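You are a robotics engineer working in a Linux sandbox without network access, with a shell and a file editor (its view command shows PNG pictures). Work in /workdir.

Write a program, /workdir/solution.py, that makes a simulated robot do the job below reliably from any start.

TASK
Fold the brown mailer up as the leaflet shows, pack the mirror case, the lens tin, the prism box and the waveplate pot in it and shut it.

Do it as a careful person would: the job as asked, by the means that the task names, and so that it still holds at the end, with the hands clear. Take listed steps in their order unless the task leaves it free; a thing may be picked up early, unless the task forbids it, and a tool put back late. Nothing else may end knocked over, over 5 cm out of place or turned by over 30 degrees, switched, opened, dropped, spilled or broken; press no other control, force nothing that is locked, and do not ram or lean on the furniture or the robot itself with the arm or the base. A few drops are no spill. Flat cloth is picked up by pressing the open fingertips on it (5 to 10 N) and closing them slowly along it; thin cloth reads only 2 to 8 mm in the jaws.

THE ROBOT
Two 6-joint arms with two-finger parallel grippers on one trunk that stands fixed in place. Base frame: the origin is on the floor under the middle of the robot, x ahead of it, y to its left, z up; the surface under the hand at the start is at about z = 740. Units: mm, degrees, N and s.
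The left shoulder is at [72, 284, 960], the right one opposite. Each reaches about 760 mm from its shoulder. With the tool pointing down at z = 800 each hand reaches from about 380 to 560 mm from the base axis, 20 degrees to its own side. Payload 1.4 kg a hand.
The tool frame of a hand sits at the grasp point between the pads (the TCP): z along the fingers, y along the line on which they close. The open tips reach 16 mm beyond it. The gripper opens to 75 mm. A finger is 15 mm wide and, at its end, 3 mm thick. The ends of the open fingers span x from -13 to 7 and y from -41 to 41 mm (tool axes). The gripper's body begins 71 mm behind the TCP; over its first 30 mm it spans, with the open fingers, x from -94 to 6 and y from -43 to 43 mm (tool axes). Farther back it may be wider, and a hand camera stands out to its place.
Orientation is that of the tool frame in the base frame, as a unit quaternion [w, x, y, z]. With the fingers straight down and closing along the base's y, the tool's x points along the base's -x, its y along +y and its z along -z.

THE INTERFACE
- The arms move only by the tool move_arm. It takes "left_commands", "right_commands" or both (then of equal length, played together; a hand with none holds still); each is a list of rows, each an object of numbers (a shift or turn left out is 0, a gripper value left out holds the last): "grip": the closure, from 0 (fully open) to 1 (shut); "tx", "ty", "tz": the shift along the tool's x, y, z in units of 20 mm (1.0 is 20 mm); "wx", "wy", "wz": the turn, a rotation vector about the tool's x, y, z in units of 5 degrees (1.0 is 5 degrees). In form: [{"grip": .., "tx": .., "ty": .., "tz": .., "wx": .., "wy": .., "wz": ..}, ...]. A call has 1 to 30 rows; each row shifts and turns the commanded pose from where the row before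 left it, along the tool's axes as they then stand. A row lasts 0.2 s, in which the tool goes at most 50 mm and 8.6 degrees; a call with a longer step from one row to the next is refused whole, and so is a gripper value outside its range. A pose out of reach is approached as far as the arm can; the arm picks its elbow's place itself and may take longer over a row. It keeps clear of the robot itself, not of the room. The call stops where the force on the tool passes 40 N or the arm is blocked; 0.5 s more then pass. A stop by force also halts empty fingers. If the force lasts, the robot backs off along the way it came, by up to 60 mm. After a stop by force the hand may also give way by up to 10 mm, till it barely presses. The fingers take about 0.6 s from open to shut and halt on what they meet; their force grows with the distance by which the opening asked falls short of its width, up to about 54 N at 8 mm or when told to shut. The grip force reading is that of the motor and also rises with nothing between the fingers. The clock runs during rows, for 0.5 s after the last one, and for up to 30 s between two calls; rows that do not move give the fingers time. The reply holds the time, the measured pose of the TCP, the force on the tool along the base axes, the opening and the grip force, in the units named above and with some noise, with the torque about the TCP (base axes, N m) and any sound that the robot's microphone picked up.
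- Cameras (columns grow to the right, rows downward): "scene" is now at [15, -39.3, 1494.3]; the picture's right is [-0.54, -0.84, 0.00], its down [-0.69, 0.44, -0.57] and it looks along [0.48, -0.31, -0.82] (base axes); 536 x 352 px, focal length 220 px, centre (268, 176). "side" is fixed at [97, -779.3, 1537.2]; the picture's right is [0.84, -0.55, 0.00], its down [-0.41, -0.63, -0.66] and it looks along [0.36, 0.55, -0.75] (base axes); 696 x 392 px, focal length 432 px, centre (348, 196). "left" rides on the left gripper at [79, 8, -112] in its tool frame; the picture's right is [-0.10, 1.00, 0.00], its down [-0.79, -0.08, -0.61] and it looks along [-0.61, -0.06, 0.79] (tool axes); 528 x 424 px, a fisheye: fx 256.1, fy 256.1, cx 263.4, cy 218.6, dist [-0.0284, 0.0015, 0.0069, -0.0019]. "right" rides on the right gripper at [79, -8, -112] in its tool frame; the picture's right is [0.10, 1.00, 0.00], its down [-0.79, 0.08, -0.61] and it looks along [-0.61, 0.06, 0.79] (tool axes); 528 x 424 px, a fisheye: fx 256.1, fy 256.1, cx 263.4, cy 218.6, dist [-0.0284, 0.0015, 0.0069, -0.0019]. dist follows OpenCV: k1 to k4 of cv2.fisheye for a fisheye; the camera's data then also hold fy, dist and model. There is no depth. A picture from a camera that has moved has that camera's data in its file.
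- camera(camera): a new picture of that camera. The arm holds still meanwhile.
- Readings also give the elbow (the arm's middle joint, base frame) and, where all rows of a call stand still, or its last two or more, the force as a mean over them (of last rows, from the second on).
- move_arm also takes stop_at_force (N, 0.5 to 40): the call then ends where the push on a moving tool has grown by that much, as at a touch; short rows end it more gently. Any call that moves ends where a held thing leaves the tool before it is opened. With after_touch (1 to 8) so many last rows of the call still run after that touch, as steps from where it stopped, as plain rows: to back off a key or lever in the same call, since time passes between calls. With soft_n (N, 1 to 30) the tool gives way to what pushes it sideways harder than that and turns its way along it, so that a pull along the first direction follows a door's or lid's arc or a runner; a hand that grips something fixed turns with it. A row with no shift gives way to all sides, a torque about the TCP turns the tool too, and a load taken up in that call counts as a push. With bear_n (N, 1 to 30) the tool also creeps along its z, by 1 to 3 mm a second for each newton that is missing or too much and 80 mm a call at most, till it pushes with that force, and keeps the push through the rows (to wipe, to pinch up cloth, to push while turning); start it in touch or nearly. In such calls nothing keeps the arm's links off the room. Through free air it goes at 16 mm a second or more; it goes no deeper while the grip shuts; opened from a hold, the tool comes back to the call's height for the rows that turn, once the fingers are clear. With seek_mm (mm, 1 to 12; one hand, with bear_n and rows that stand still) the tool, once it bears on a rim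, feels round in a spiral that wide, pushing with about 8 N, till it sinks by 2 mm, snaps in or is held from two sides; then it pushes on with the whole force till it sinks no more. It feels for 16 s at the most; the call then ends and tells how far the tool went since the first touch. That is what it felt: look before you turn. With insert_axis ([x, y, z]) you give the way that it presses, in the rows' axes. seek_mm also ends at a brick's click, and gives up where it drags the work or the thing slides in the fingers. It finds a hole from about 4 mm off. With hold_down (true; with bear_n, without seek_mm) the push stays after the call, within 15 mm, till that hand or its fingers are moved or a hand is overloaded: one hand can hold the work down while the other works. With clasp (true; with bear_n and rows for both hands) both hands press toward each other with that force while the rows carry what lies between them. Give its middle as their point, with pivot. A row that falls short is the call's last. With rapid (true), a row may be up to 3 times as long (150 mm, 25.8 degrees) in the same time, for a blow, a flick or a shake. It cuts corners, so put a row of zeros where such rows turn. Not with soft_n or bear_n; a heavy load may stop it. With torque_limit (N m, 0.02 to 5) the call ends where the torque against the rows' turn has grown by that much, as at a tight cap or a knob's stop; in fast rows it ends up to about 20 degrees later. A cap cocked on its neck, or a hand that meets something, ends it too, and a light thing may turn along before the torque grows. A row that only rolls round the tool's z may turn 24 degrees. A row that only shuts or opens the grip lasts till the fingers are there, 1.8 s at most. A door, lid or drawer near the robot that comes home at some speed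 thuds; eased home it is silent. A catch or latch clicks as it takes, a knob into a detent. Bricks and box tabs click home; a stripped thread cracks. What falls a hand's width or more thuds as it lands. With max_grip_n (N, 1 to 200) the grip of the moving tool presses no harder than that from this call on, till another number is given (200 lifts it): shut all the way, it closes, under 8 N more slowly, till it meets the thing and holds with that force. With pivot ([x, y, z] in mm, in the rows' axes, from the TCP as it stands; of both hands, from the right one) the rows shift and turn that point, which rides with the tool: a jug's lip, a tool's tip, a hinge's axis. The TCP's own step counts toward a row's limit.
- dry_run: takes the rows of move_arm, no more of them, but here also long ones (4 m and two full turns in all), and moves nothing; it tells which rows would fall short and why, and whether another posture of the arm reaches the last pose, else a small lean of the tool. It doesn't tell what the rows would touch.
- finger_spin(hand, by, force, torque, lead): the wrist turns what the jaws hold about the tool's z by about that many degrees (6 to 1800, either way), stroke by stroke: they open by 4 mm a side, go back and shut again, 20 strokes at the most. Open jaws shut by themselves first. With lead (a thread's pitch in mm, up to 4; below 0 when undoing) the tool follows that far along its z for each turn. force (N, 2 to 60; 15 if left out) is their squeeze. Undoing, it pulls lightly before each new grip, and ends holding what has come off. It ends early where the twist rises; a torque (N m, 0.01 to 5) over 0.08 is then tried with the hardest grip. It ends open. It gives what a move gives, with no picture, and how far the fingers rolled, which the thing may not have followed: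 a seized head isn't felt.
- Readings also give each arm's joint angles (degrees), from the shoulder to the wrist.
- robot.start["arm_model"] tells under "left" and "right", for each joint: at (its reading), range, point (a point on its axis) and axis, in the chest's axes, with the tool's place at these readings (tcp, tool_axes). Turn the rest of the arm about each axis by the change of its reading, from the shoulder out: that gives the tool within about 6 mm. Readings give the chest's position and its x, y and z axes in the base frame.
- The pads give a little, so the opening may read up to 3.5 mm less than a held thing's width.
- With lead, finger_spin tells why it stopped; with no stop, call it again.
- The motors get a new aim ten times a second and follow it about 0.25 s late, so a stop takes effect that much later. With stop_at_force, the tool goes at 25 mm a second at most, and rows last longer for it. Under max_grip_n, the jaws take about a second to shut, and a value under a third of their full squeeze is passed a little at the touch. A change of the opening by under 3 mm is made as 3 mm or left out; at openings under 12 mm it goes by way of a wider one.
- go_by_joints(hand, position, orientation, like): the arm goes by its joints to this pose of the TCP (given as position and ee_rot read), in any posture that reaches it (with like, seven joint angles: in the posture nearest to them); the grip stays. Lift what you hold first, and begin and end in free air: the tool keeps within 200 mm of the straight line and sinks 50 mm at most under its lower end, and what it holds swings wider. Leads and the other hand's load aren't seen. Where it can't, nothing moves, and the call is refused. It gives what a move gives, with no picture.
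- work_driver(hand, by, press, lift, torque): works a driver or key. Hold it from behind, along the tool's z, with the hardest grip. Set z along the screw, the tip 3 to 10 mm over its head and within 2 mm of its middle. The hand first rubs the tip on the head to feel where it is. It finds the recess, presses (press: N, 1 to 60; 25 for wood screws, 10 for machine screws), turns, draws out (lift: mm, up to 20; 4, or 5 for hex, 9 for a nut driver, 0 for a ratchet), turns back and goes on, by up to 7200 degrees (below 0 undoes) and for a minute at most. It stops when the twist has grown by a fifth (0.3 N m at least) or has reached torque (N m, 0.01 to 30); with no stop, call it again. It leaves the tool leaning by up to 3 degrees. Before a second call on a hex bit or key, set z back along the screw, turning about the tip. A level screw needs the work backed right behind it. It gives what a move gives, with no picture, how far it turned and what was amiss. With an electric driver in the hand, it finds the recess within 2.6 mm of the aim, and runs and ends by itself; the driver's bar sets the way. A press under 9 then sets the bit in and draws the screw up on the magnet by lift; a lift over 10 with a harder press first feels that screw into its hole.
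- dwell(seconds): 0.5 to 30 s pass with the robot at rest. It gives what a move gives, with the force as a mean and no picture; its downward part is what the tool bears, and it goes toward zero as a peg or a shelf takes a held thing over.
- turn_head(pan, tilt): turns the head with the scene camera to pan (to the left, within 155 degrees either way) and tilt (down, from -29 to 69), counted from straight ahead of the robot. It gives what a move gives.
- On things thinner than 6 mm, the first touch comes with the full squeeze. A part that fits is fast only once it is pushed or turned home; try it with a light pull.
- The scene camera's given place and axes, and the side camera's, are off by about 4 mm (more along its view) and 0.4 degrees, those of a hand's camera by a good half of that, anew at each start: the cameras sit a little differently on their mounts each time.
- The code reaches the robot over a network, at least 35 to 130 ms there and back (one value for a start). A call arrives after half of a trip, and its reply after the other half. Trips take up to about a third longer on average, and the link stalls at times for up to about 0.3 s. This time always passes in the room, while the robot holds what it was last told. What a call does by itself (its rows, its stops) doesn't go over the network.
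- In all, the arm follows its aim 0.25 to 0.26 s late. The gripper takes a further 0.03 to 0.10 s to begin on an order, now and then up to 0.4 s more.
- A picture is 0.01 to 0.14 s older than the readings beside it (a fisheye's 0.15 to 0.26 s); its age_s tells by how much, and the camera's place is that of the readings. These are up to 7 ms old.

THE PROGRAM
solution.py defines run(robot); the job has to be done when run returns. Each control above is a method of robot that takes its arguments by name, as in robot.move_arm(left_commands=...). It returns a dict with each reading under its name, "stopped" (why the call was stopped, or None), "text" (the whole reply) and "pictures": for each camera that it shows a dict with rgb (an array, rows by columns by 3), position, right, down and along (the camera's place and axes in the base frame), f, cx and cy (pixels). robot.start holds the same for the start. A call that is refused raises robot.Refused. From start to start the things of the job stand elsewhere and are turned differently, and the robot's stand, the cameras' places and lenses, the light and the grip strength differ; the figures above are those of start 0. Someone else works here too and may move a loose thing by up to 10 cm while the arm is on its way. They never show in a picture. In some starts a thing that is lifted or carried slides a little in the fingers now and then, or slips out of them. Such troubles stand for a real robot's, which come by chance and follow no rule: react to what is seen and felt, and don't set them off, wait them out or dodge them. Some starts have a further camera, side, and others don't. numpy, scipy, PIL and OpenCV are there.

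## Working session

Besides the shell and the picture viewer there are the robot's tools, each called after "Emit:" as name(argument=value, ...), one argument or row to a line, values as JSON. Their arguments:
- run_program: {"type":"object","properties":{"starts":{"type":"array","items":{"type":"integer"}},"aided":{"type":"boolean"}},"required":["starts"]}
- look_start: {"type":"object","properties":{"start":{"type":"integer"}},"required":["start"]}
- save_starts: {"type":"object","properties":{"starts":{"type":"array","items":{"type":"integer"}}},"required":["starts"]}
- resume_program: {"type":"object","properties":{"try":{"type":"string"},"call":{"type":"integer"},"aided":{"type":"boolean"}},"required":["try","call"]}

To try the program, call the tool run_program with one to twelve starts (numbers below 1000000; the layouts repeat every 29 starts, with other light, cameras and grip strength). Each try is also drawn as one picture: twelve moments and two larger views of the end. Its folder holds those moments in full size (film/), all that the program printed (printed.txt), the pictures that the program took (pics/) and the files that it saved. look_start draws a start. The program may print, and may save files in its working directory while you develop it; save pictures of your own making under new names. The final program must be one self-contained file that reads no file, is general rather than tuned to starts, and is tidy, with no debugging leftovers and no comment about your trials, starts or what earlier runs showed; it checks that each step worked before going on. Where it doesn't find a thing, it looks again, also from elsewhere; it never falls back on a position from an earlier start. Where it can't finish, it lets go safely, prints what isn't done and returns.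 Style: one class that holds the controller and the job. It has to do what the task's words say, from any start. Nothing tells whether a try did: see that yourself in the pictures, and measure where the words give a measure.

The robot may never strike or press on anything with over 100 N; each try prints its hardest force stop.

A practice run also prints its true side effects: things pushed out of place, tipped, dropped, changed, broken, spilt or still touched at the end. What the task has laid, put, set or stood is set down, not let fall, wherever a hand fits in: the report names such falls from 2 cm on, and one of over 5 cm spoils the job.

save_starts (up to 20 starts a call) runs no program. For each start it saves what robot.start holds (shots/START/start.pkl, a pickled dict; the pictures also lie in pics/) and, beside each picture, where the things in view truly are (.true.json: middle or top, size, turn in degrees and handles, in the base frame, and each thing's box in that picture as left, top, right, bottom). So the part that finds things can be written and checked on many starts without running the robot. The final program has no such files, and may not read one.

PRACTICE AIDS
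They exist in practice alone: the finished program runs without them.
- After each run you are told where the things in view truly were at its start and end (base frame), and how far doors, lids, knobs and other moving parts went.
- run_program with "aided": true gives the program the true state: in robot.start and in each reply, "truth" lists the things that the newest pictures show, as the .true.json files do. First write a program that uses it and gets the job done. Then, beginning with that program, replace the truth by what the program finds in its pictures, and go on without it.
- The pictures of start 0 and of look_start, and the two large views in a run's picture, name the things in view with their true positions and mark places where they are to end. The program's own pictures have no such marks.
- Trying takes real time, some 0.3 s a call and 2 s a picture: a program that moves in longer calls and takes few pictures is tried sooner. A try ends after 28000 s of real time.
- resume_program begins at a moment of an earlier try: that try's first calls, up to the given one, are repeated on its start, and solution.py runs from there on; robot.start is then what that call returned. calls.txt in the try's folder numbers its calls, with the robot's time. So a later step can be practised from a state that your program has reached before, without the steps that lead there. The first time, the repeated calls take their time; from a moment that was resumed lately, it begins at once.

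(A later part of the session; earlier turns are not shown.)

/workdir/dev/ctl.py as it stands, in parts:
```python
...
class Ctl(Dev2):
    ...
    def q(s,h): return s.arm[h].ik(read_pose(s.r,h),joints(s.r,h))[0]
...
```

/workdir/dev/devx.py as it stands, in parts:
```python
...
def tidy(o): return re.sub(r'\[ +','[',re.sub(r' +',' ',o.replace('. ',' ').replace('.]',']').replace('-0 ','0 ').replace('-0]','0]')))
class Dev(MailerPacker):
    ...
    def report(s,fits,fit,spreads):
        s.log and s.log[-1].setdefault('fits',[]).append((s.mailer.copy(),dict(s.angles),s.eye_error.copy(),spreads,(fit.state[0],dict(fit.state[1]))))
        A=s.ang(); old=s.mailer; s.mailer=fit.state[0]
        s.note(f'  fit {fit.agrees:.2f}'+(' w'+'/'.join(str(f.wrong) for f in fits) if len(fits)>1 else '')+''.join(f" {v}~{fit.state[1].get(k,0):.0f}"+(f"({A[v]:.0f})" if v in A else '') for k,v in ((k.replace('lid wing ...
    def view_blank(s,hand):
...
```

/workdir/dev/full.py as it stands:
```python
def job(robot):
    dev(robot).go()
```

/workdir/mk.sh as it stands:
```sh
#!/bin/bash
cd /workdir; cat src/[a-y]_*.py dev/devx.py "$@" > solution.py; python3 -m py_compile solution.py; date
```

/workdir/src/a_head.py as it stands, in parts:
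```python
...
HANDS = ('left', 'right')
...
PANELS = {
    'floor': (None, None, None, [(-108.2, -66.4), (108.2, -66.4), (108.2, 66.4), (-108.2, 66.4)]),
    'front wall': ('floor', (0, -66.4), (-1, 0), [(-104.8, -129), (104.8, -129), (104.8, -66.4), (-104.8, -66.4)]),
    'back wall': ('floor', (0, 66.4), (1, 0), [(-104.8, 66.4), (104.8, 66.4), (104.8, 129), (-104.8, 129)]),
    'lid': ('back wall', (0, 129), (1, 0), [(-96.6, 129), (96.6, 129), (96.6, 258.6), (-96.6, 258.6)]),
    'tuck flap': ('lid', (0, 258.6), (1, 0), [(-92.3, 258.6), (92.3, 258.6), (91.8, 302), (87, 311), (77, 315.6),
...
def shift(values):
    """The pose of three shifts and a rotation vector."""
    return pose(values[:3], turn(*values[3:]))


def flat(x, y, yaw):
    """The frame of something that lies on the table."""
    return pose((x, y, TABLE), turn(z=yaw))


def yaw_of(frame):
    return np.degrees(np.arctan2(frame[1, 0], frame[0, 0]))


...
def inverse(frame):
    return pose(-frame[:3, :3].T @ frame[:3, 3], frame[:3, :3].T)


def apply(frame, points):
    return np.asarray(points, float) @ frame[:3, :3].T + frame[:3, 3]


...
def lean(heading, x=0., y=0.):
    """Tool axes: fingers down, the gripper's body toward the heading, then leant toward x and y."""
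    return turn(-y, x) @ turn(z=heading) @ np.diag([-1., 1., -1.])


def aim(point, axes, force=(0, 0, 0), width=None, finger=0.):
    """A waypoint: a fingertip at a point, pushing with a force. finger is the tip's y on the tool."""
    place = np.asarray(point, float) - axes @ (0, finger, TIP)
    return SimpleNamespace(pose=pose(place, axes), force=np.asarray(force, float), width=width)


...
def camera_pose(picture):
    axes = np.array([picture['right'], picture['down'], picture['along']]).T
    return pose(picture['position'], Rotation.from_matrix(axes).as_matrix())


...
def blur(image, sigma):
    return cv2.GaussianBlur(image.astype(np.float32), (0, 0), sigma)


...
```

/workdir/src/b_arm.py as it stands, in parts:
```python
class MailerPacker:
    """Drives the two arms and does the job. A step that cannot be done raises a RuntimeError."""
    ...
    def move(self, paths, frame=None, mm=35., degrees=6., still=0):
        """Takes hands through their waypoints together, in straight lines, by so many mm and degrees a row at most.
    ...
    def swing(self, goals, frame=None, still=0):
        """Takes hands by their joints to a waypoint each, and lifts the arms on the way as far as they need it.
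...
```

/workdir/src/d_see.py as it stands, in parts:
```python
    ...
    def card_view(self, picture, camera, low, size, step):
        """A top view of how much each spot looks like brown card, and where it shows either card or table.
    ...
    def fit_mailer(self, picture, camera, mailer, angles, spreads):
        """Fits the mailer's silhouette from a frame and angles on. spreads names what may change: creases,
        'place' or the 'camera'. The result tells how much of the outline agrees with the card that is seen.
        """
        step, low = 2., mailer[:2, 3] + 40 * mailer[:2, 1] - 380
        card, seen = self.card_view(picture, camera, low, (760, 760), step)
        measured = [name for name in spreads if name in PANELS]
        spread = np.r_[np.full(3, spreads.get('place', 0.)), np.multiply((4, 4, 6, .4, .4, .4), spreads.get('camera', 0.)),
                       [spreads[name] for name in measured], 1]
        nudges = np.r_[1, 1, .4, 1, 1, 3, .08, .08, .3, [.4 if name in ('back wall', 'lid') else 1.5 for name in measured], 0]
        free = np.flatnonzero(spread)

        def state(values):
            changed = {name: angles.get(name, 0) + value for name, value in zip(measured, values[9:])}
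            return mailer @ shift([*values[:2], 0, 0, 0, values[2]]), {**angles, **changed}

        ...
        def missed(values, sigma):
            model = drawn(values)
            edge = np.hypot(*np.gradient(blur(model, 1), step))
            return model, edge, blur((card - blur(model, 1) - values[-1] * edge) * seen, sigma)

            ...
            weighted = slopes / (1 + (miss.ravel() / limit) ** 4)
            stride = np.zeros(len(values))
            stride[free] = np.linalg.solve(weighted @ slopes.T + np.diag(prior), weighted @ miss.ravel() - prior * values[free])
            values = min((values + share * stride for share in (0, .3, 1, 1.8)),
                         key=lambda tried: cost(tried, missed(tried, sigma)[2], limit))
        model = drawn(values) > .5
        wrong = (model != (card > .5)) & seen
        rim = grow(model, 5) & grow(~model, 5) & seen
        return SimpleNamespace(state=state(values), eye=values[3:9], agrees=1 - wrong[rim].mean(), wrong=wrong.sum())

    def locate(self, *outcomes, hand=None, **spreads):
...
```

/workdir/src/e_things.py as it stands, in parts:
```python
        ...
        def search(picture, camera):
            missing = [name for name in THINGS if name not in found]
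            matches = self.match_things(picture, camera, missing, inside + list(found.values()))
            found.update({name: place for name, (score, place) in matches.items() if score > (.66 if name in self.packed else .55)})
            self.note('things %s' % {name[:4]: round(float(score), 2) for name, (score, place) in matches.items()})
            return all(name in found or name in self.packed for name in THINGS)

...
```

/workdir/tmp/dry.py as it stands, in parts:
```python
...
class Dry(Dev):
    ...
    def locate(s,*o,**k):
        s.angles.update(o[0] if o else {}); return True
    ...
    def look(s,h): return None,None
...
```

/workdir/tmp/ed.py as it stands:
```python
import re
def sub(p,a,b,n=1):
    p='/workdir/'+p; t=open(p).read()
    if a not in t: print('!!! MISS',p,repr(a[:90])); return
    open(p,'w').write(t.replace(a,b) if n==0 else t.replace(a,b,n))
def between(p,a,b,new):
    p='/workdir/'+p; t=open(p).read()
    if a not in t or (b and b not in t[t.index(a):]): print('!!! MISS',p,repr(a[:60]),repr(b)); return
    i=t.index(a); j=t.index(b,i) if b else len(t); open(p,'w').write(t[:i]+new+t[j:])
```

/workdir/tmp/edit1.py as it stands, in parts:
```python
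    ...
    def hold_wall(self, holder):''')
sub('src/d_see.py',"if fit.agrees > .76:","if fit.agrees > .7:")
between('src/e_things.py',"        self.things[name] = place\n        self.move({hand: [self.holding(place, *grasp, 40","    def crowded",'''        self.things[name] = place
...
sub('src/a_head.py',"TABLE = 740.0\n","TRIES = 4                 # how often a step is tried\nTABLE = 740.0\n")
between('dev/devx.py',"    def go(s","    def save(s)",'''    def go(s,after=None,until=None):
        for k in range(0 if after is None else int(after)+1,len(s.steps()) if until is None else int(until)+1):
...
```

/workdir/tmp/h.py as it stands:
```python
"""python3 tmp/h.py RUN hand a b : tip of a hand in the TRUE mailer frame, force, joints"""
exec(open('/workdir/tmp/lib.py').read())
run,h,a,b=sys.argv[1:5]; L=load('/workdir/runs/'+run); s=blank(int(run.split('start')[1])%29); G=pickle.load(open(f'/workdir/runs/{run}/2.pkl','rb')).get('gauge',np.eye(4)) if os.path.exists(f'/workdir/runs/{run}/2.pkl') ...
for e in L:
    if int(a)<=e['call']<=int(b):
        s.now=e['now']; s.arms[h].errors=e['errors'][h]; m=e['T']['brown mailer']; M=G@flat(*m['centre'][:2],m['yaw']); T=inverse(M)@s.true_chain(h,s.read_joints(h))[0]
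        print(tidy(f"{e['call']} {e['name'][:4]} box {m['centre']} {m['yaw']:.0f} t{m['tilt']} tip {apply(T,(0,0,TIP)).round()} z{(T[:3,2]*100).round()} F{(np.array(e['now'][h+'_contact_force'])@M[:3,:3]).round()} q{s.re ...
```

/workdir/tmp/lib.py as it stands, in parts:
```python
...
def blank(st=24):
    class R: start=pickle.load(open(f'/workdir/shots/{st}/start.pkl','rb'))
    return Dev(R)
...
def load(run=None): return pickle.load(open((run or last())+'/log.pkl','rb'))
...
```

```bash
cd /workdir && cat tmp/f.py; python3 tmp/h.py 070_start6 left 86 91 | cut -c1-200;  python3 tmp/h.py 070_start6 right 86 91 | cut -c1-200; grep -h "LW~.*LW=\|RW~.*RW=" runs/070*/notes.txt | grep " w" | cut -c1-120; python3 tmp/f.py r070_start6 346 358
```

```text
"""python3 tmp/f.py [run] call ... : top views with truth (green) and fit (red) outlines"""
exec(open('/workdir/tmp/lib.py').read())
a=sys.argv[1:]; run=glob.glob(f'/workdir/runs/{a.pop(0)[1:]}*')[0] if a[0][0]=='r' else None
L=load(run); s=blank(); ims=[]
for c in map(int,a):
    i=[k for k,e in enumerate(L) if e['call']==c][0]; e=L[i]; n=L[min(i+1,len(L)-1)]; hn,p=next(iter(e['reply']['pictures'].items()))
    s.now=e['now']; s.clutter=e['clutter']; s.things=e['things']
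    for h in HANDS: s.arms[h].errors=np.r_[e['errors'][h],0,0,0][:19]
    cam=camera_pose(p)@shift(e['eye']) if hn=='scene' else s.true_chain(hn,p['joints'])[0]@p['mount']@shift(s.arms[hn].errors[10:16]); step=1.5; low=e['mailer'][:2,3]+60*e['mailer'][:2,1]-330
    im=top_view(p,cam,low,(660,660),step); im=bright(np.clip(im,0,255)).copy(); card,seen=s.card_view(p,cam,low,(660,660),step)
    cv=np.dstack([card*255*seen,card*255*seen,np.where(seen,card*255,120)]).astype(np.uint8)
    for I in (im,cv):
        m=s.silhouette(cam,*(e['fits'][-1][4] if 'fits' in e else (n['mailer'],n['angles'])),low,card.shape,step)>.5
        cv2.drawContours(I,cv2.findContours(m.astype(np.uint8),cv2.RETR_LIST,1)[0],-1,(255,0,0),1)
        ims.append(np.ascontiguousarray(I.transpose(1,0,2)[::-1,::-1]))
if hn!='scene' and len(a)==1: ims.append(p['rgb'])
sheet(ims,3 if len(ims)==3 else 4 if len(ims)>2 else 2,w=380 if len(ims)>3 else 480)
86 came box [349, -241, 741] -28 t0 tip [-430 577 230] z[-1 0 -100] F[-1 0 1] q[-42 5 98 78 90 -10]
87 move box [349, -241, 741] -28 t0 tip [-77 289 95] z[19 -3 -98] F[-1 0 1] q[34 39 80 50 88 1]
88 move box [349, -241, 741] -28 t0 tip [-77 288 17] z[19 -3 -98] F[1 1 1] q[35 46 88 35 88 2]
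89 move box [349, -241, 741] -28 t0 tip [-80 292 4] z[17 -2 -98] F[0 -2 8] q[35 48 87 35 89 2]
90 move box [370, -165, 741] -22 t0 tip [-97 312 1] z[0 2 -100] F[0 0 0] q[23 45 95 41 90 1]
91 move box [370, -165, 741] -22 t0 tip [-99 313 3] z[-1 2 -100] F[2 1 -1] q[23 45 95 42 90 1]
86 came box [349, -241, 741] -28 t0 tip [11 -253 230] z[0 1 -100] F[0 1 0] q[-41 7 97 80 87 -12]
87 move box [349, -241, 741] -28 t0 tip [-22 -47 93] z[0 1 -100] F[0 0 1] q[4 15 119 49 87 -2]
88 move box [349, -241, 741] -28 t0 tip [-23 -49 17] z[-1 1 -100] F[-2 0 1] q[4 27 125 32 86 -2]
89 move box [349, -241, 741] -28 t0 tip [-23 -46 4] z[-1 1 -100] F[2 -4 12] q[5 29 126 29 86 -2]
90 move box [370, -165, 741] -22 t0 tip [-24 -30 5] z[0 0 -100] F[0 0 0] q[21 36 112 36 87 -3]
91 move box [370, -165, 741] -22 t0 tip [-24 -30 5] z[0 0 -100] F[0 0 0] q[21 36 112 36 87 -3]
 fit 0.94 w378/685/1647 LID~-0(-1) LW~103(103) #319 d=-1,1,-1 LID=-1 LW=103
 fit 0.94 w337/929/927 LID~-0(-1) RW~104(103) #332 d=-0,1,-1 LID=-1 RW=103
 fit 0.92 w821/1080/1207 LID~-1(-1) RW~104(103) #345 d=-1,-1,0 LID=-1 RW=103
 fit 0.91 w1042/1276/1103 LID~-1(-2) LW~102(103) #358 d=-1,2,0 LID=-2 LW=103
 fit 0.94 w544/648/1851 LID~0(-1) LW~104(103) #364 d=-1,-1,-1 LID=-1 LW=103
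 fit 0.94 w394/490/1779 LID~-0(-1) RW~104(103) #377 d=-1,-0,-1 LID=-1 RW=103
 fit 0.93 w500/641/1967 LID~-1(-1) RW~103(103) #318 d=-0,0,0 BW=89 LID=-1 RW=103
 fit 0.93 w444/511/860 LID~-0(-1) LW~104(103) #331 d=-1,1,0 LID=-1 LW=103
 fit 0.94 w510/712/1411 LID~-0(-1) LW~103(103) #311 d=-1,2,0 LID=-1 LW=103
 fit 0.96 w313/562/884 LID~-0(-1) RW~106(103) #324 d=-1,1,0 LID=-1 RW=103
 fit 0.89 w1417/1708/2295 LID~-1(-1) LW~102(103) #314 d=-1,2,-1 LID=-1 LW=103
 fit 0.93 w731/1063/1373 LID~-1(-1) RW~104(103) #327 d=-1,0,0 LID=-1 RW=103
 fit 0.93 w568/579/1391 LID~-1(-1) RW~103(103) #333 d=-1,1,0 LID=-1 RW=103
 fit 0.91 w1210/1059/846 LID~-1(-1) LW~-77(103) #346 d=-2,1,0 LID=-1 LW=103
 fit 0.87 w1011/1036/1168 LID~-2(-1) LW~102(104) #358 d=-1,6,0 LID=-1 LW=104
 fit 0.95 w348/535/1296 LID~-0(-1) RW~103(103) #378 d=-1,0,0 LID=-1 RW=103
 fit 0.95 w462/397/1174 LID~-1(-1) LW~102(103) #391 d=-2,1,0 LID=-1 LW=103
 fit 0.96 w242/318/1280 LID~-0(-1) RW~102(103) #329 d=-1,-0,0 LID=-1 RW=103
 fit 0.95 w247/385/785 LID~-1(-2) LW~103(103) #342 d=-1,1,0 BW=89 LID=-2 LW=103
```

View /workdir/tmp/a.png

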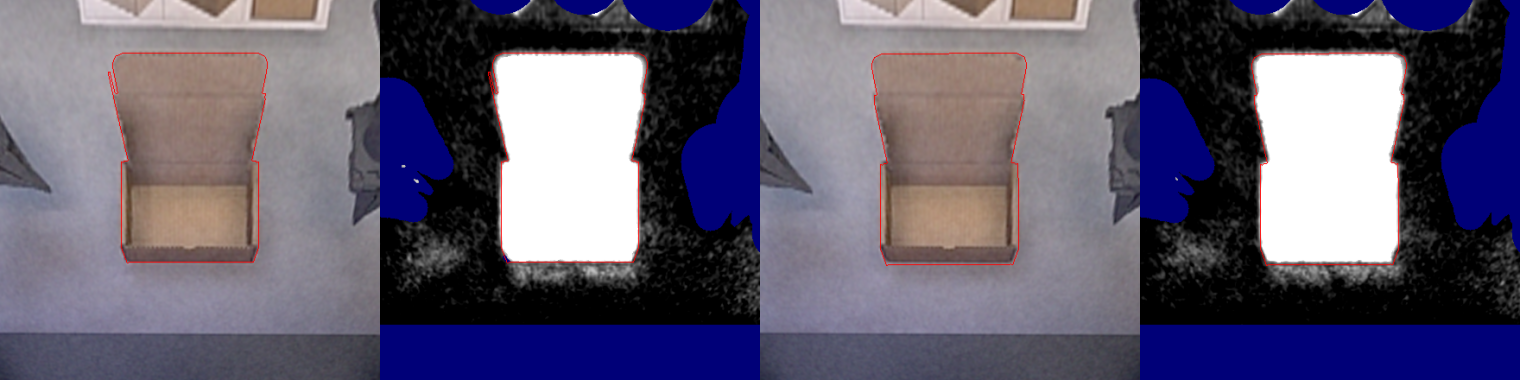

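```bash
cd /workdir && cat tmp/reg.py; nproc; python3 - <<'E'
exec(open('/workdir/tmp/lib.py').read())
for run in sorted(glob.glob('runs/070_*')):
    L=load(run); t=L[-1]['reply']['text']; o=set()
    for e in L:
        for l in e['reply']['text'].split('\n'):
            if 'hardest' in l or 'stops so far' in l: o.add(l[:150])
    print(run,o)
E
```

```text
"""python3 tmp/reg.py RUNGLOB... : refits the logged locate() calls with the present code, against truth"""
exec(open('/workdir/tmp/lib.py').read())
from multiprocessing import Pool
cv2.setNumThreads(1)
def one(run):
    L=load(run); s=blank(); out=[]
    for e in L:
        if 'fits' not in e or 'brown mailer' not in e['T']: continue
        M,A,eye,spreads,(M2,A2)=e['fits'][-1]
        if not A2 and e['call']%3: continue
        s.now=e['now']; s.clutter=e['clutter']; s.things=e['things']
        for h in HANDS: s.arms[h].errors=np.r_[e['errors'][h],0,0,0][:19]
        p=e['reply']['pictures']['scene']; cam=camera_pose(p)@shift(eye)
        f=s.fit_mailer(p,cam,M2,A2,spreads); m=e['T']['brown mailer']; D=inverse(f.state[0])@flat(*m['centre'][:2],m['yaw'])
        an=' '.join(f"{v}{f.state[1].get(k.replace('lid wing','wing'),0)-e['T']['brown mailer '+k]['now']:+.0f}" for k,v in SHORT.items() if k.replace('lid wing','wing') in spreads and 'brown mailer '+k in e['T'])
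        out.append((e['call'],f.agrees,f.wrong,D[0,3],D[1,3],yaw_of(D),an))
    return run,out
runs=[r for a in sys.argv[1:] if a!='-v' for r in sorted(glob.glob(f'/workdir/runs/{a}*')) if os.path.exists(r+'/log.pkl')]
with Pool(2) as P:
    for run,out in P.map(one,runs):
        if not out: continue
        a=np.array([o[1] for o in out]); print(os.path.basename(run),len(out),'agrees min %.2f mean %.3f'%(a.min(),a.mean()),'spread',np.std([o[3:6] for o in out],0).round(1))
        for o in out:
            if o[1]<.87 or '-v' in sys.argv: print('    #%d %.2f w%d d=%.0f,%.0f,%.1f %s'%o)
2
runs/070_start1 set()
runs/070_start10 set()
runs/070_start11 set()
runs/070_start21 set()
runs/070_start4 {'stops so far: 1, the hardest at 40 N'}
runs/070_start5 set()
runs/070_start6 {'stops so far: 1, the hardest at 40 N'}
runs/070_start7 {'stops so far: 1, the hardest at 40 N'}
runs/070_start8 {'stops so far: 1, the hardest at 40 N'}
runs/070_start9 set()
```

```bash
cd /workdir && cat > tmp/reg2.py <<'E'
"""python3 tmp/reg2.py RUNGLOB : refits logged scene locate() calls with variants of the card mask"""
exec(open('/workdir/tmp/lib.py').read())
from multiprocessing import Pool
cv2.setNumThreads(1)
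VAR={'base':lambda c:c,'s25':lambda c:np.clip((c-.25)/.65,0,1),'s40':lambda c:np.clip((c-.4)/.5,0,1)}
def one(run):
    L=load(run); s=blank(); out=[]; G=pickle.load(open(f'{run}/2.pkl','rb')).get('gauge',np.eye(4)); n=0
    for e in L:
        if 'fits' not in e or 'brown mailer' not in e['T'] or 'scene' not in e['reply']['pictures']: continue
        M,A,eye,spreads,(M2,A2)=e['fits'][-1]
        n+=1
        if not A2 or n%3: continue
        s.now=e['now']; s.clutter=e['clutter']; s.things=e['things']
        for h in HANDS: s.arms[h].errors=e['errors'][h]
        p=e['reply']['pictures']['scene']; cam=camera_pose(p)@shift(eye); m=e['T']['brown mailer']; row=[e['call'],'left wing' in A2 and 'right wing' in A2]
        for k,v in VAR.items():
            s.card_view=lambda *a,v=v: (lambda r:(v(r[0]),r[1]))(MailerPacker.card_view(s,*a))
            f=s.fit_mailer(p,cam,M2,A2,spreads); D=inverse(f.state[0])@G@flat(*m['centre'][:2],m['yaw'])
            row+=[f.agrees,D[0,3],D[1,3],yaw_of(D)]
        out.append(row)
    return run,np.array(out)
runs=[r for a in sys.argv[1:] for r in sorted(glob.glob(f'/workdir/runs/{a}*')) if os.path.exists(r+'/2.pkl')]
with Pool(2) as P:
    for run,o in P.map(one,runs):
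        for part in (0,1):
            a=o[o[:,1]==part]
            if len(a): print(os.path.basename(run),part,len(a),' | '.join(f'{k} {a[:,2+4*i].mean():.2f} m{a[:,3+4*i:6+4*i].mean(0).round(1)} x{np.abs(a[:,3+4*i:5+4*i]).max():.1f}' for i,k in enumerate(VAR)))
E
time python3 tmp/reg2.py 070
```

```text
070_start1 0 7 base 0.93 m[-0.4  0.3 -0.2] x1.2 | s25 0.91 m[-0.3  0.3 -0.1] x1.1 | s40 0.89 m[-0.5  0.2 -0.1] x1.3
070_start1 1 5 base 0.93 m[-0.5  1.4 -1. ] x3.3 | s25 0.93 m[-0.1  0.6 -0.8] x1.7 | s40 0.91 m[-0.   0.3 -0.8] x1.2
070_start10 0 7 base 0.92 m[-0.7 -0.1  0.4] x1.8 | s25 0.91 m[-0.4  0.1  0.5] x1.3 | s40 0.90 m[-0.2  0.2  0.5] x1.4
070_start10 1 6 base 0.91 m[-0.8  0.9 -0.1] x1.9 | s25 0.90 m[-0.5  0.9  0.2] x1.9 | s40 0.89 m[-0.6  0.6  0.2] x1.8
070_start11 0 7 base 0.93 m[-0.5  0.2 -0.5] x1.4 | s25 0.90 m[-0.6  0.  -0.5] x1.7 | s40 0.86 m[-0.8 -0.1 -0.5] x2.1
070_start11 1 5 base 0.93 m[-1.2  0.2 -0.7] x1.3 | s25 0.91 m[-0.9  0.3 -0.5] x1.1 | s40 0.89 m[-0.9 -0.4 -0.5] x1.1
070_start21 0 7 base 0.92 m[ 0.   0.6 -0.2] x1.8 | s25 0.90 m[ 0.2  0.5 -0.1] x1.2 | s40 0.87 m[ 0.3  0.3 -0.1] x1.8
070_start21 1 5 base 0.93 m[-0.1  1.7 -0.3] x2.7 | s25 0.91 m[-0.1  0.1 -0.2] x0.8 | s40 0.89 m[ 0.1 -0.7 -0.1] x1.8
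070_start4 0 7 base 0.93 m[-1.2  0.9 -0.3] x3.1 | s25 0.92 m[-0.9  0.9 -0.1] x2.5 | s40 0.90 m[-1.   0.9 -0.2] x2.7
070_start4 1 8 base 0.93 m[-1.   1.2 -0.1] x3.4 | s25 0.91 m[-0.8  1.1 -0.1] x3.3 | s40 0.89 m[-0.8  0.8 -0. ] x3.1
070_start5 0 7 base 0.92 m[-0.3  0.4 -0. ] x1.8 | s25 0.92 m[-0.3  0.5 -0. ] x1.2 | s40 0.90 m[-0.4  0.4 -0.1] x0.9
070_start5 1 6 base 0.89 m[-1.   3.7 -0.1] x8.0 | s25 0.91 m[-0.8  1.8 -0. ] x3.6 | s40 0.90 m[-0.7  0.5 -0.1] x1.0
070_start6 0 7 base 0.92 m[-1.5  0.9  0.1] x2.3 | s25 0.91 m[-1.1  1.2  0.2] x2.4 | s40 0.89 m[-0.9  1.   0.2] x1.9
070_start6 1 7 base 0.92 m[-1.   2.  -0.3] x3.0 | s25 0.91 m[-0.8  1.3 -0.1] x2.1 | s40 0.89 m[-0.8  1.  -0.1] x2.0
070_start7 0 4 base 0.93 m[-0.8 -0.3 -0.3] x2.1 | s25 0.92 m[-0.9 -0.1 -0.3] x1.5 | s40 0.90 m[-0.9 -0.1 -0.3] x1.6
070_start8 0 7 base 0.94 m[-1.4  0.3  0.2] x2.0 | s25 0.94 m[-1.1  0.4  0.2] x1.8 | s40 0.91 m[-1.   0.5  0.2] x1.9
070_start8 1 9 base 0.92 m[-1.9  0.6  1. ] x7.3 | s25 0.91 m[-1.8  0.4  1. ] x7.3 | s40 0.90 m[-1.8  0.3  0.9] x7.2
070_start9 0 7 base 0.95 m[-1.2  0.1  0.5] x1.6 | s25 0.94 m[-1.   0.1  0.6] x1.4 | s40 0.92 m[-1.   0.2  0.6] x1.6
070_start9 1 6 base 0.94 m[-1.1  0.2  0.1] x1.4 | s25 0.92 m[-0.9  0.1  0.1] x1.2 | s40 0.91 m[-0.9 -0.1  0.1] x1.2
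real	2m29.379s
user	4m48.433s
sys	0m3.853s
```

```bash
cd /workdir && cat > tmp/e1.py <<'E'
exec(open('/workdir/tmp/ed.py').read())
sub('src/d_see.py','''        measured = [name for name in spreads if name in PANELS]
''','''        surely = np.clip((card - .35) / .55, 0, 1)     # the card casts a warm glow on the table next to it
        measured = [name for name in spreads if name in PANELS]
''')
sub('src/d_see.py',"blur((card - blur(model, 1) - values[-1] * edge) * seen, sigma)","blur((surely - blur(model, 1) - values[-1] * edge) * seen, sigma)")
sub('src/d_see.py','''        return SimpleNamespace(state=state(values), eye=values[3:9], agrees=1 - wrong[rim].mean(), wrong=wrong.sum())''','''        return SimpleNamespace(state=state(values), eye=values[3:9], agrees=1 - wrong[rim].mean(),
                               wrong=wrong.sum() + 6 * ((values[9:-1] / spread[9:-1]) ** 2).sum())''')
sub('dev/devx.py',"str(f.wrong) for f in fits","str(int(f.wrong)) for f in fits")
E
python3 tmp/e1.py; grep -B4 -A6 -E "left the tool" runs/070_start8/notes.txt | grep -v "things {" | cut -c1-230; echo; grep -B4 -A6 -E "MISHAP" runs/070_start9/notes.txt | grep -v "things {" | cut -c1-230; echo;  grep -B3 -A4 -E "MISHAP" runs/070_start{5,11}/notes.txt -h | grep -v "things {" | cut -c1-230
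```

```text
 fit 0.94 w489/485 BW~88(75) #322 d=-1,1,0 RBE=86 RW=2
== state 10 square the back wall call 322
T #326 d=-1,1,0 BW=87 RBE=89 RO=84 RT=93 RI=12 | r [100 -7 53] e[-1 -5 -3] F[-1 0 5] w55.8
I #327 d=-1,1,0 RO=89 RT=98 RI=50 | r [88 -3 17] e[-5 0 4] F[1 -1 2] w40.2
 >> 328 stopped in row 3 (right hand): the held thing left the tool; the commanded pose is now the measured one
pinch 9.2 #331 d=-1,1,0 RT=72 RI=108 | r [105 -2 18] e[0 1 1] F[1 2 0] w9.0
 >> 332 heard: click, click
drag #332 d=-1,1,0 RT=84 RI=96 | r [101 -3 5] e[-4 0 -3] F[-2 2 15] w9.4
 fit 0.95 w399/2198/4498 LID~1(2) #336 d=-2,0,-0
== state 11 roll the right side in call 336
 fit 0.96 FW~90(89) BW~89(88) LID~1(2) #341 d=-2,0,1
pinch #344 d=-2,0,1 | r [-67 -65 34] e[1 2 -1] F[0 -1 2] w2.3
 fit 0.94 FW~90(89) BW~89(88) #346 d=-1,0,0
T #350 d=-1,0,0 LBE=89 LO=84 LT=92 LI=14 | l [101 -8 51] e[0 -6 -5] F[0 0 6] w56.2
I #351 d=-1,0,0 LO=89 LT=98 LI=51 | l [89 -4 15] e[-4 -1 2] F[1 0 2] w40.2
 >> 352 stopped in row 3 (left hand): the held thing left the tool; the commanded pose is now the measured one
pinch 19.0 #355 d=0,0,0 LT=69 LI=111 | l [104 -3 17] e[0 0 0] F[-2 1 -2] w9.0
 >> 356 heard: click, click
drag #356 d=0,0,0 LT=81 LI=100 | l [101 -1 18] e[-3 2 10] F[1 -2 25] w9.0
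 fit 0.94 w309/2145/5021 LID~3(2) #360 d=-1,1,1 BW=89
== state 12 roll the left side in call 360
 fit 0.96 LID~3(2) LW~0(0) RW~2(1) #366 d=-2,0,1
--
 fit 0.91 LID~-9(-11) TK~51(51) #441 d=-1,1,0
see waveplate pot 0.67 [2.7 1.3 23.7] #443 d=-1,1,0 true-est [0.3 -3.1] z749 yaw 104 tilt 0
guide [1 0 0] #445 d=-1,1,0 | r [443 -47 28] e[0 -1 0] F[1 0 0] w65.9
down #446 d=-1,1,0 | r [306 -445 748] e[-1 0 0] F[0 1 0] w65.9
 >> 449 stopped in row 8 (right hand): the held thing left the tool; the commanded pose is now the measured one
MISHAP pack the waveplate pot: stopped in row 8 (right hand): the held thing left the tool; the commanded pose is now the measured one #449 d=-1,1,0
inside prism box 0.78 #464 d=-2,1,-1 LW=89 true-est [-1.3 3.3] z752 yaw -5 tilt 0
 fit 0.92 LID~-9(-10) TK~51(51) LW~90(89) RW~105(102) #472 d=-1,1,-0
RETRY pack the waveplate pot #472
 fit 0.92 LID~-9(-10) TK~50(51) #477 d=-1,1,-0

 fit 0.94 LID~-16(-16) TK~59(55) #392 d=-1,0,0
see waveplate pot 0.83 [-0.3 -2 7.4] #394 d=-1,0,0 true-est [3.6 0.3] z749 yaw 52 tilt 0
guide [1 -1 1] #396 d=-1,0,0 | r [353 -78 27] e[-2 -1 -1] F[0 -2 2] w65.9
down #397 d=-1,0,0 | r [301 -350 760] e[5 6 12] F[-4 -3 18] w65.9
MISHAP pack the waveplate pot: the fingers do not get down beside the waveplate pot #397 d=-1,0,0
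inside prism box 0.83 #410 d=-1,0,0 true-est [-0.9 2.7] z752 yaw 180 tilt 0
 fit 0.94 LID~-16(-16) TK~59(55) LW~103(103) RW~102(103) #418 d=-1,-0,0
RETRY pack the waveplate pot #418
 fit 0.94 LID~-17(-16) TK~59(55) #423 d=-1,0,0

see lens tin 0.65 [1.4 0.7 -0.6] #437 d=-1,2,0 true-est [-0.7 0.2] z749 yaw 75 tilt 0
guide [1 2 -2] #439 d=-1,2,0 | l [-273 156 30] e[3 -1 2] F[0 0 1] w72.0
down #440 d=-1,2,0 | l [528 277 750] e[0 -2 2] F[0 0 1] w72.0
MISHAP pack the lens tin: the lens tin is not in the fingers #442 d=-1,2,-0
inside prism box 0.67 #457 d=-1,2,0 true-est [1.7 2.4] z752 yaw 1 tilt 0
inside waveplate pot 0.67 #457 d=-1,2,0 true-est [2.8 2.2] z752 yaw -91 tilt 0
inside mirror case 0.60 #457 d=-1,2,0 true-est [0.7 0.9] z752 yaw -88 tilt 0
--
see mirror case 0.82 [1 2.5 -0.6] #36 d=0,0,0 true-est [-4.1 -1.3] z749 yaw -77 tilt 0
guide [0 1 0] #38 d=0,0,0 | l [332 -40 29] e[-1 1 1] F[0 1 0] w75.0
down #39 d=0,0,0 | l [455 287 749] e[1 -1 1] F[1 0 1] w75.0
MISHAP clear the table: the mirror case is not in the fingers #41 d=0,0,0
 fit 0.95 #53 d=0,0,0
RETRY clear the table #53
see prism box 0.78 [1.1 -1.5 0.4] #60 d=0,0,0 true-est [1.8 -1.4] z749 yaw 36 tilt 0
```

```bash
cd /workdir && python3 - <<'E'
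exec(open('/workdir/tmp/lib.py').read())
for run in sorted(glob.glob('runs/070_*')):
    L=load(run); t=open(run+'/notes.txt').read(); m=re.search(r'state 15 .* call (\d+)',t)
    if not m: continue
    m2=re.search(r'state 19 .* call (\d+)',t); prev={}; o=[]
    tags={int(c):n for n,c in re.findall(r'^(\w+).*? #(\d+)',t,re.M)}
    for e in L:
        if int(m[1])<=e['call']<=int(m2[1]):
            for k,v in (('left lid wing','LW'),('right lid wing','RW'),('lid','LID')):
                a=e['T']['brown mailer '+k]['now']
                if abs(a-prev.get(v,a))>4:
                    p=[apply(inverse(e['mailer']),e['now'][h+'_position']).round() for h in HANDS]; i=int(np.argmin([np.abs(q[:2]).sum() for q in p]))
                    o.append(tidy(f"#{e['call']} {v}={a:.0f} {HANDS[i][0]}{p[i]}"))
                    prev[v]=a
                prev.setdefault(v,a)
    print(run[-7:],'; '.join(o),'END',{k:round(v) for k,v in prev.items()})
E
```

```text
_start1 #403 LW=95 l[-472 -150 247]; #425 RW=95 l[40 -31 56]; #460 LW=83 l[-184 -46 131] END {'LW': 83, 'RW': 95, 'LID': -15}
start10  END {'LW': 103, 'RW': 103, 'LID': -16}
start11  END {'LW': 102, 'RW': 102, 'LID': -16}
start21 #402 LW=94 r[455 -132 248]; #428 RW=99 l[12 -51 134] END {'LW': 94, 'RW': 99, 'LID': -15}
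_start4 #421 RW=98 l[4 -47 135] END {'LW': 103, 'RW': 98, 'LID': -16}
_start5  END {'LW': 103, 'RW': 103, 'LID': -16}
_start6 #429 LW=95 r[461 -132 244]; #459 LW=88 l[-190 -46 132]; #492 LW=84 l[-192 -47 132] END {'LW': 84, 'RW': 103, 'LID': -14}
_start8 #461 LW=98 l[-187 -44 132]; #464 LW=89 l[-192 -45 133]; #497 LW=83 r[179 -37 128]; #520 RW=96 l[37 -32 56] END {'LW': 83, 'RW': 96, 'LID': -11}
_start9 #466 RW=96 l[30 -26 55]; #501 LW=95 l[-191 -41 133] END {'LW': 95, 'RW': 96, 'LID': -16}
```

```bash
cd /workdir && cat > tmp/e1.py <<'E'
exec(open('/workdir/tmp/ed.py').read())
between('src/e_things.py','''        self.swing({hand: aim((-190, -45, 115)''','''        for name in self.packed:''','''        beside, above = (aim((x, -50, 128), lean(90), width=75) for x in (-190, 0))
        self.swing({hand: beside})
        self.move({hand: [above]}, still=2)
        picture, camera = self.look(hand)
        self.move({hand: [beside]})
''')
E
python3 tmp/e1.py; python3 tmp/dry.py 0 | cut -c1-150; cp -r src old/src_073; ./mk.sh dev/full.py
```

```text
left time 5 238
right time 5 238
   ('shut_lid', 1120, 'left', 4) [0.0, 81.0, 81.0] self.swing({worker: aim((200, 60, 280), lean(150, 40, 0), width=75)})
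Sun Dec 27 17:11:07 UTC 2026
```

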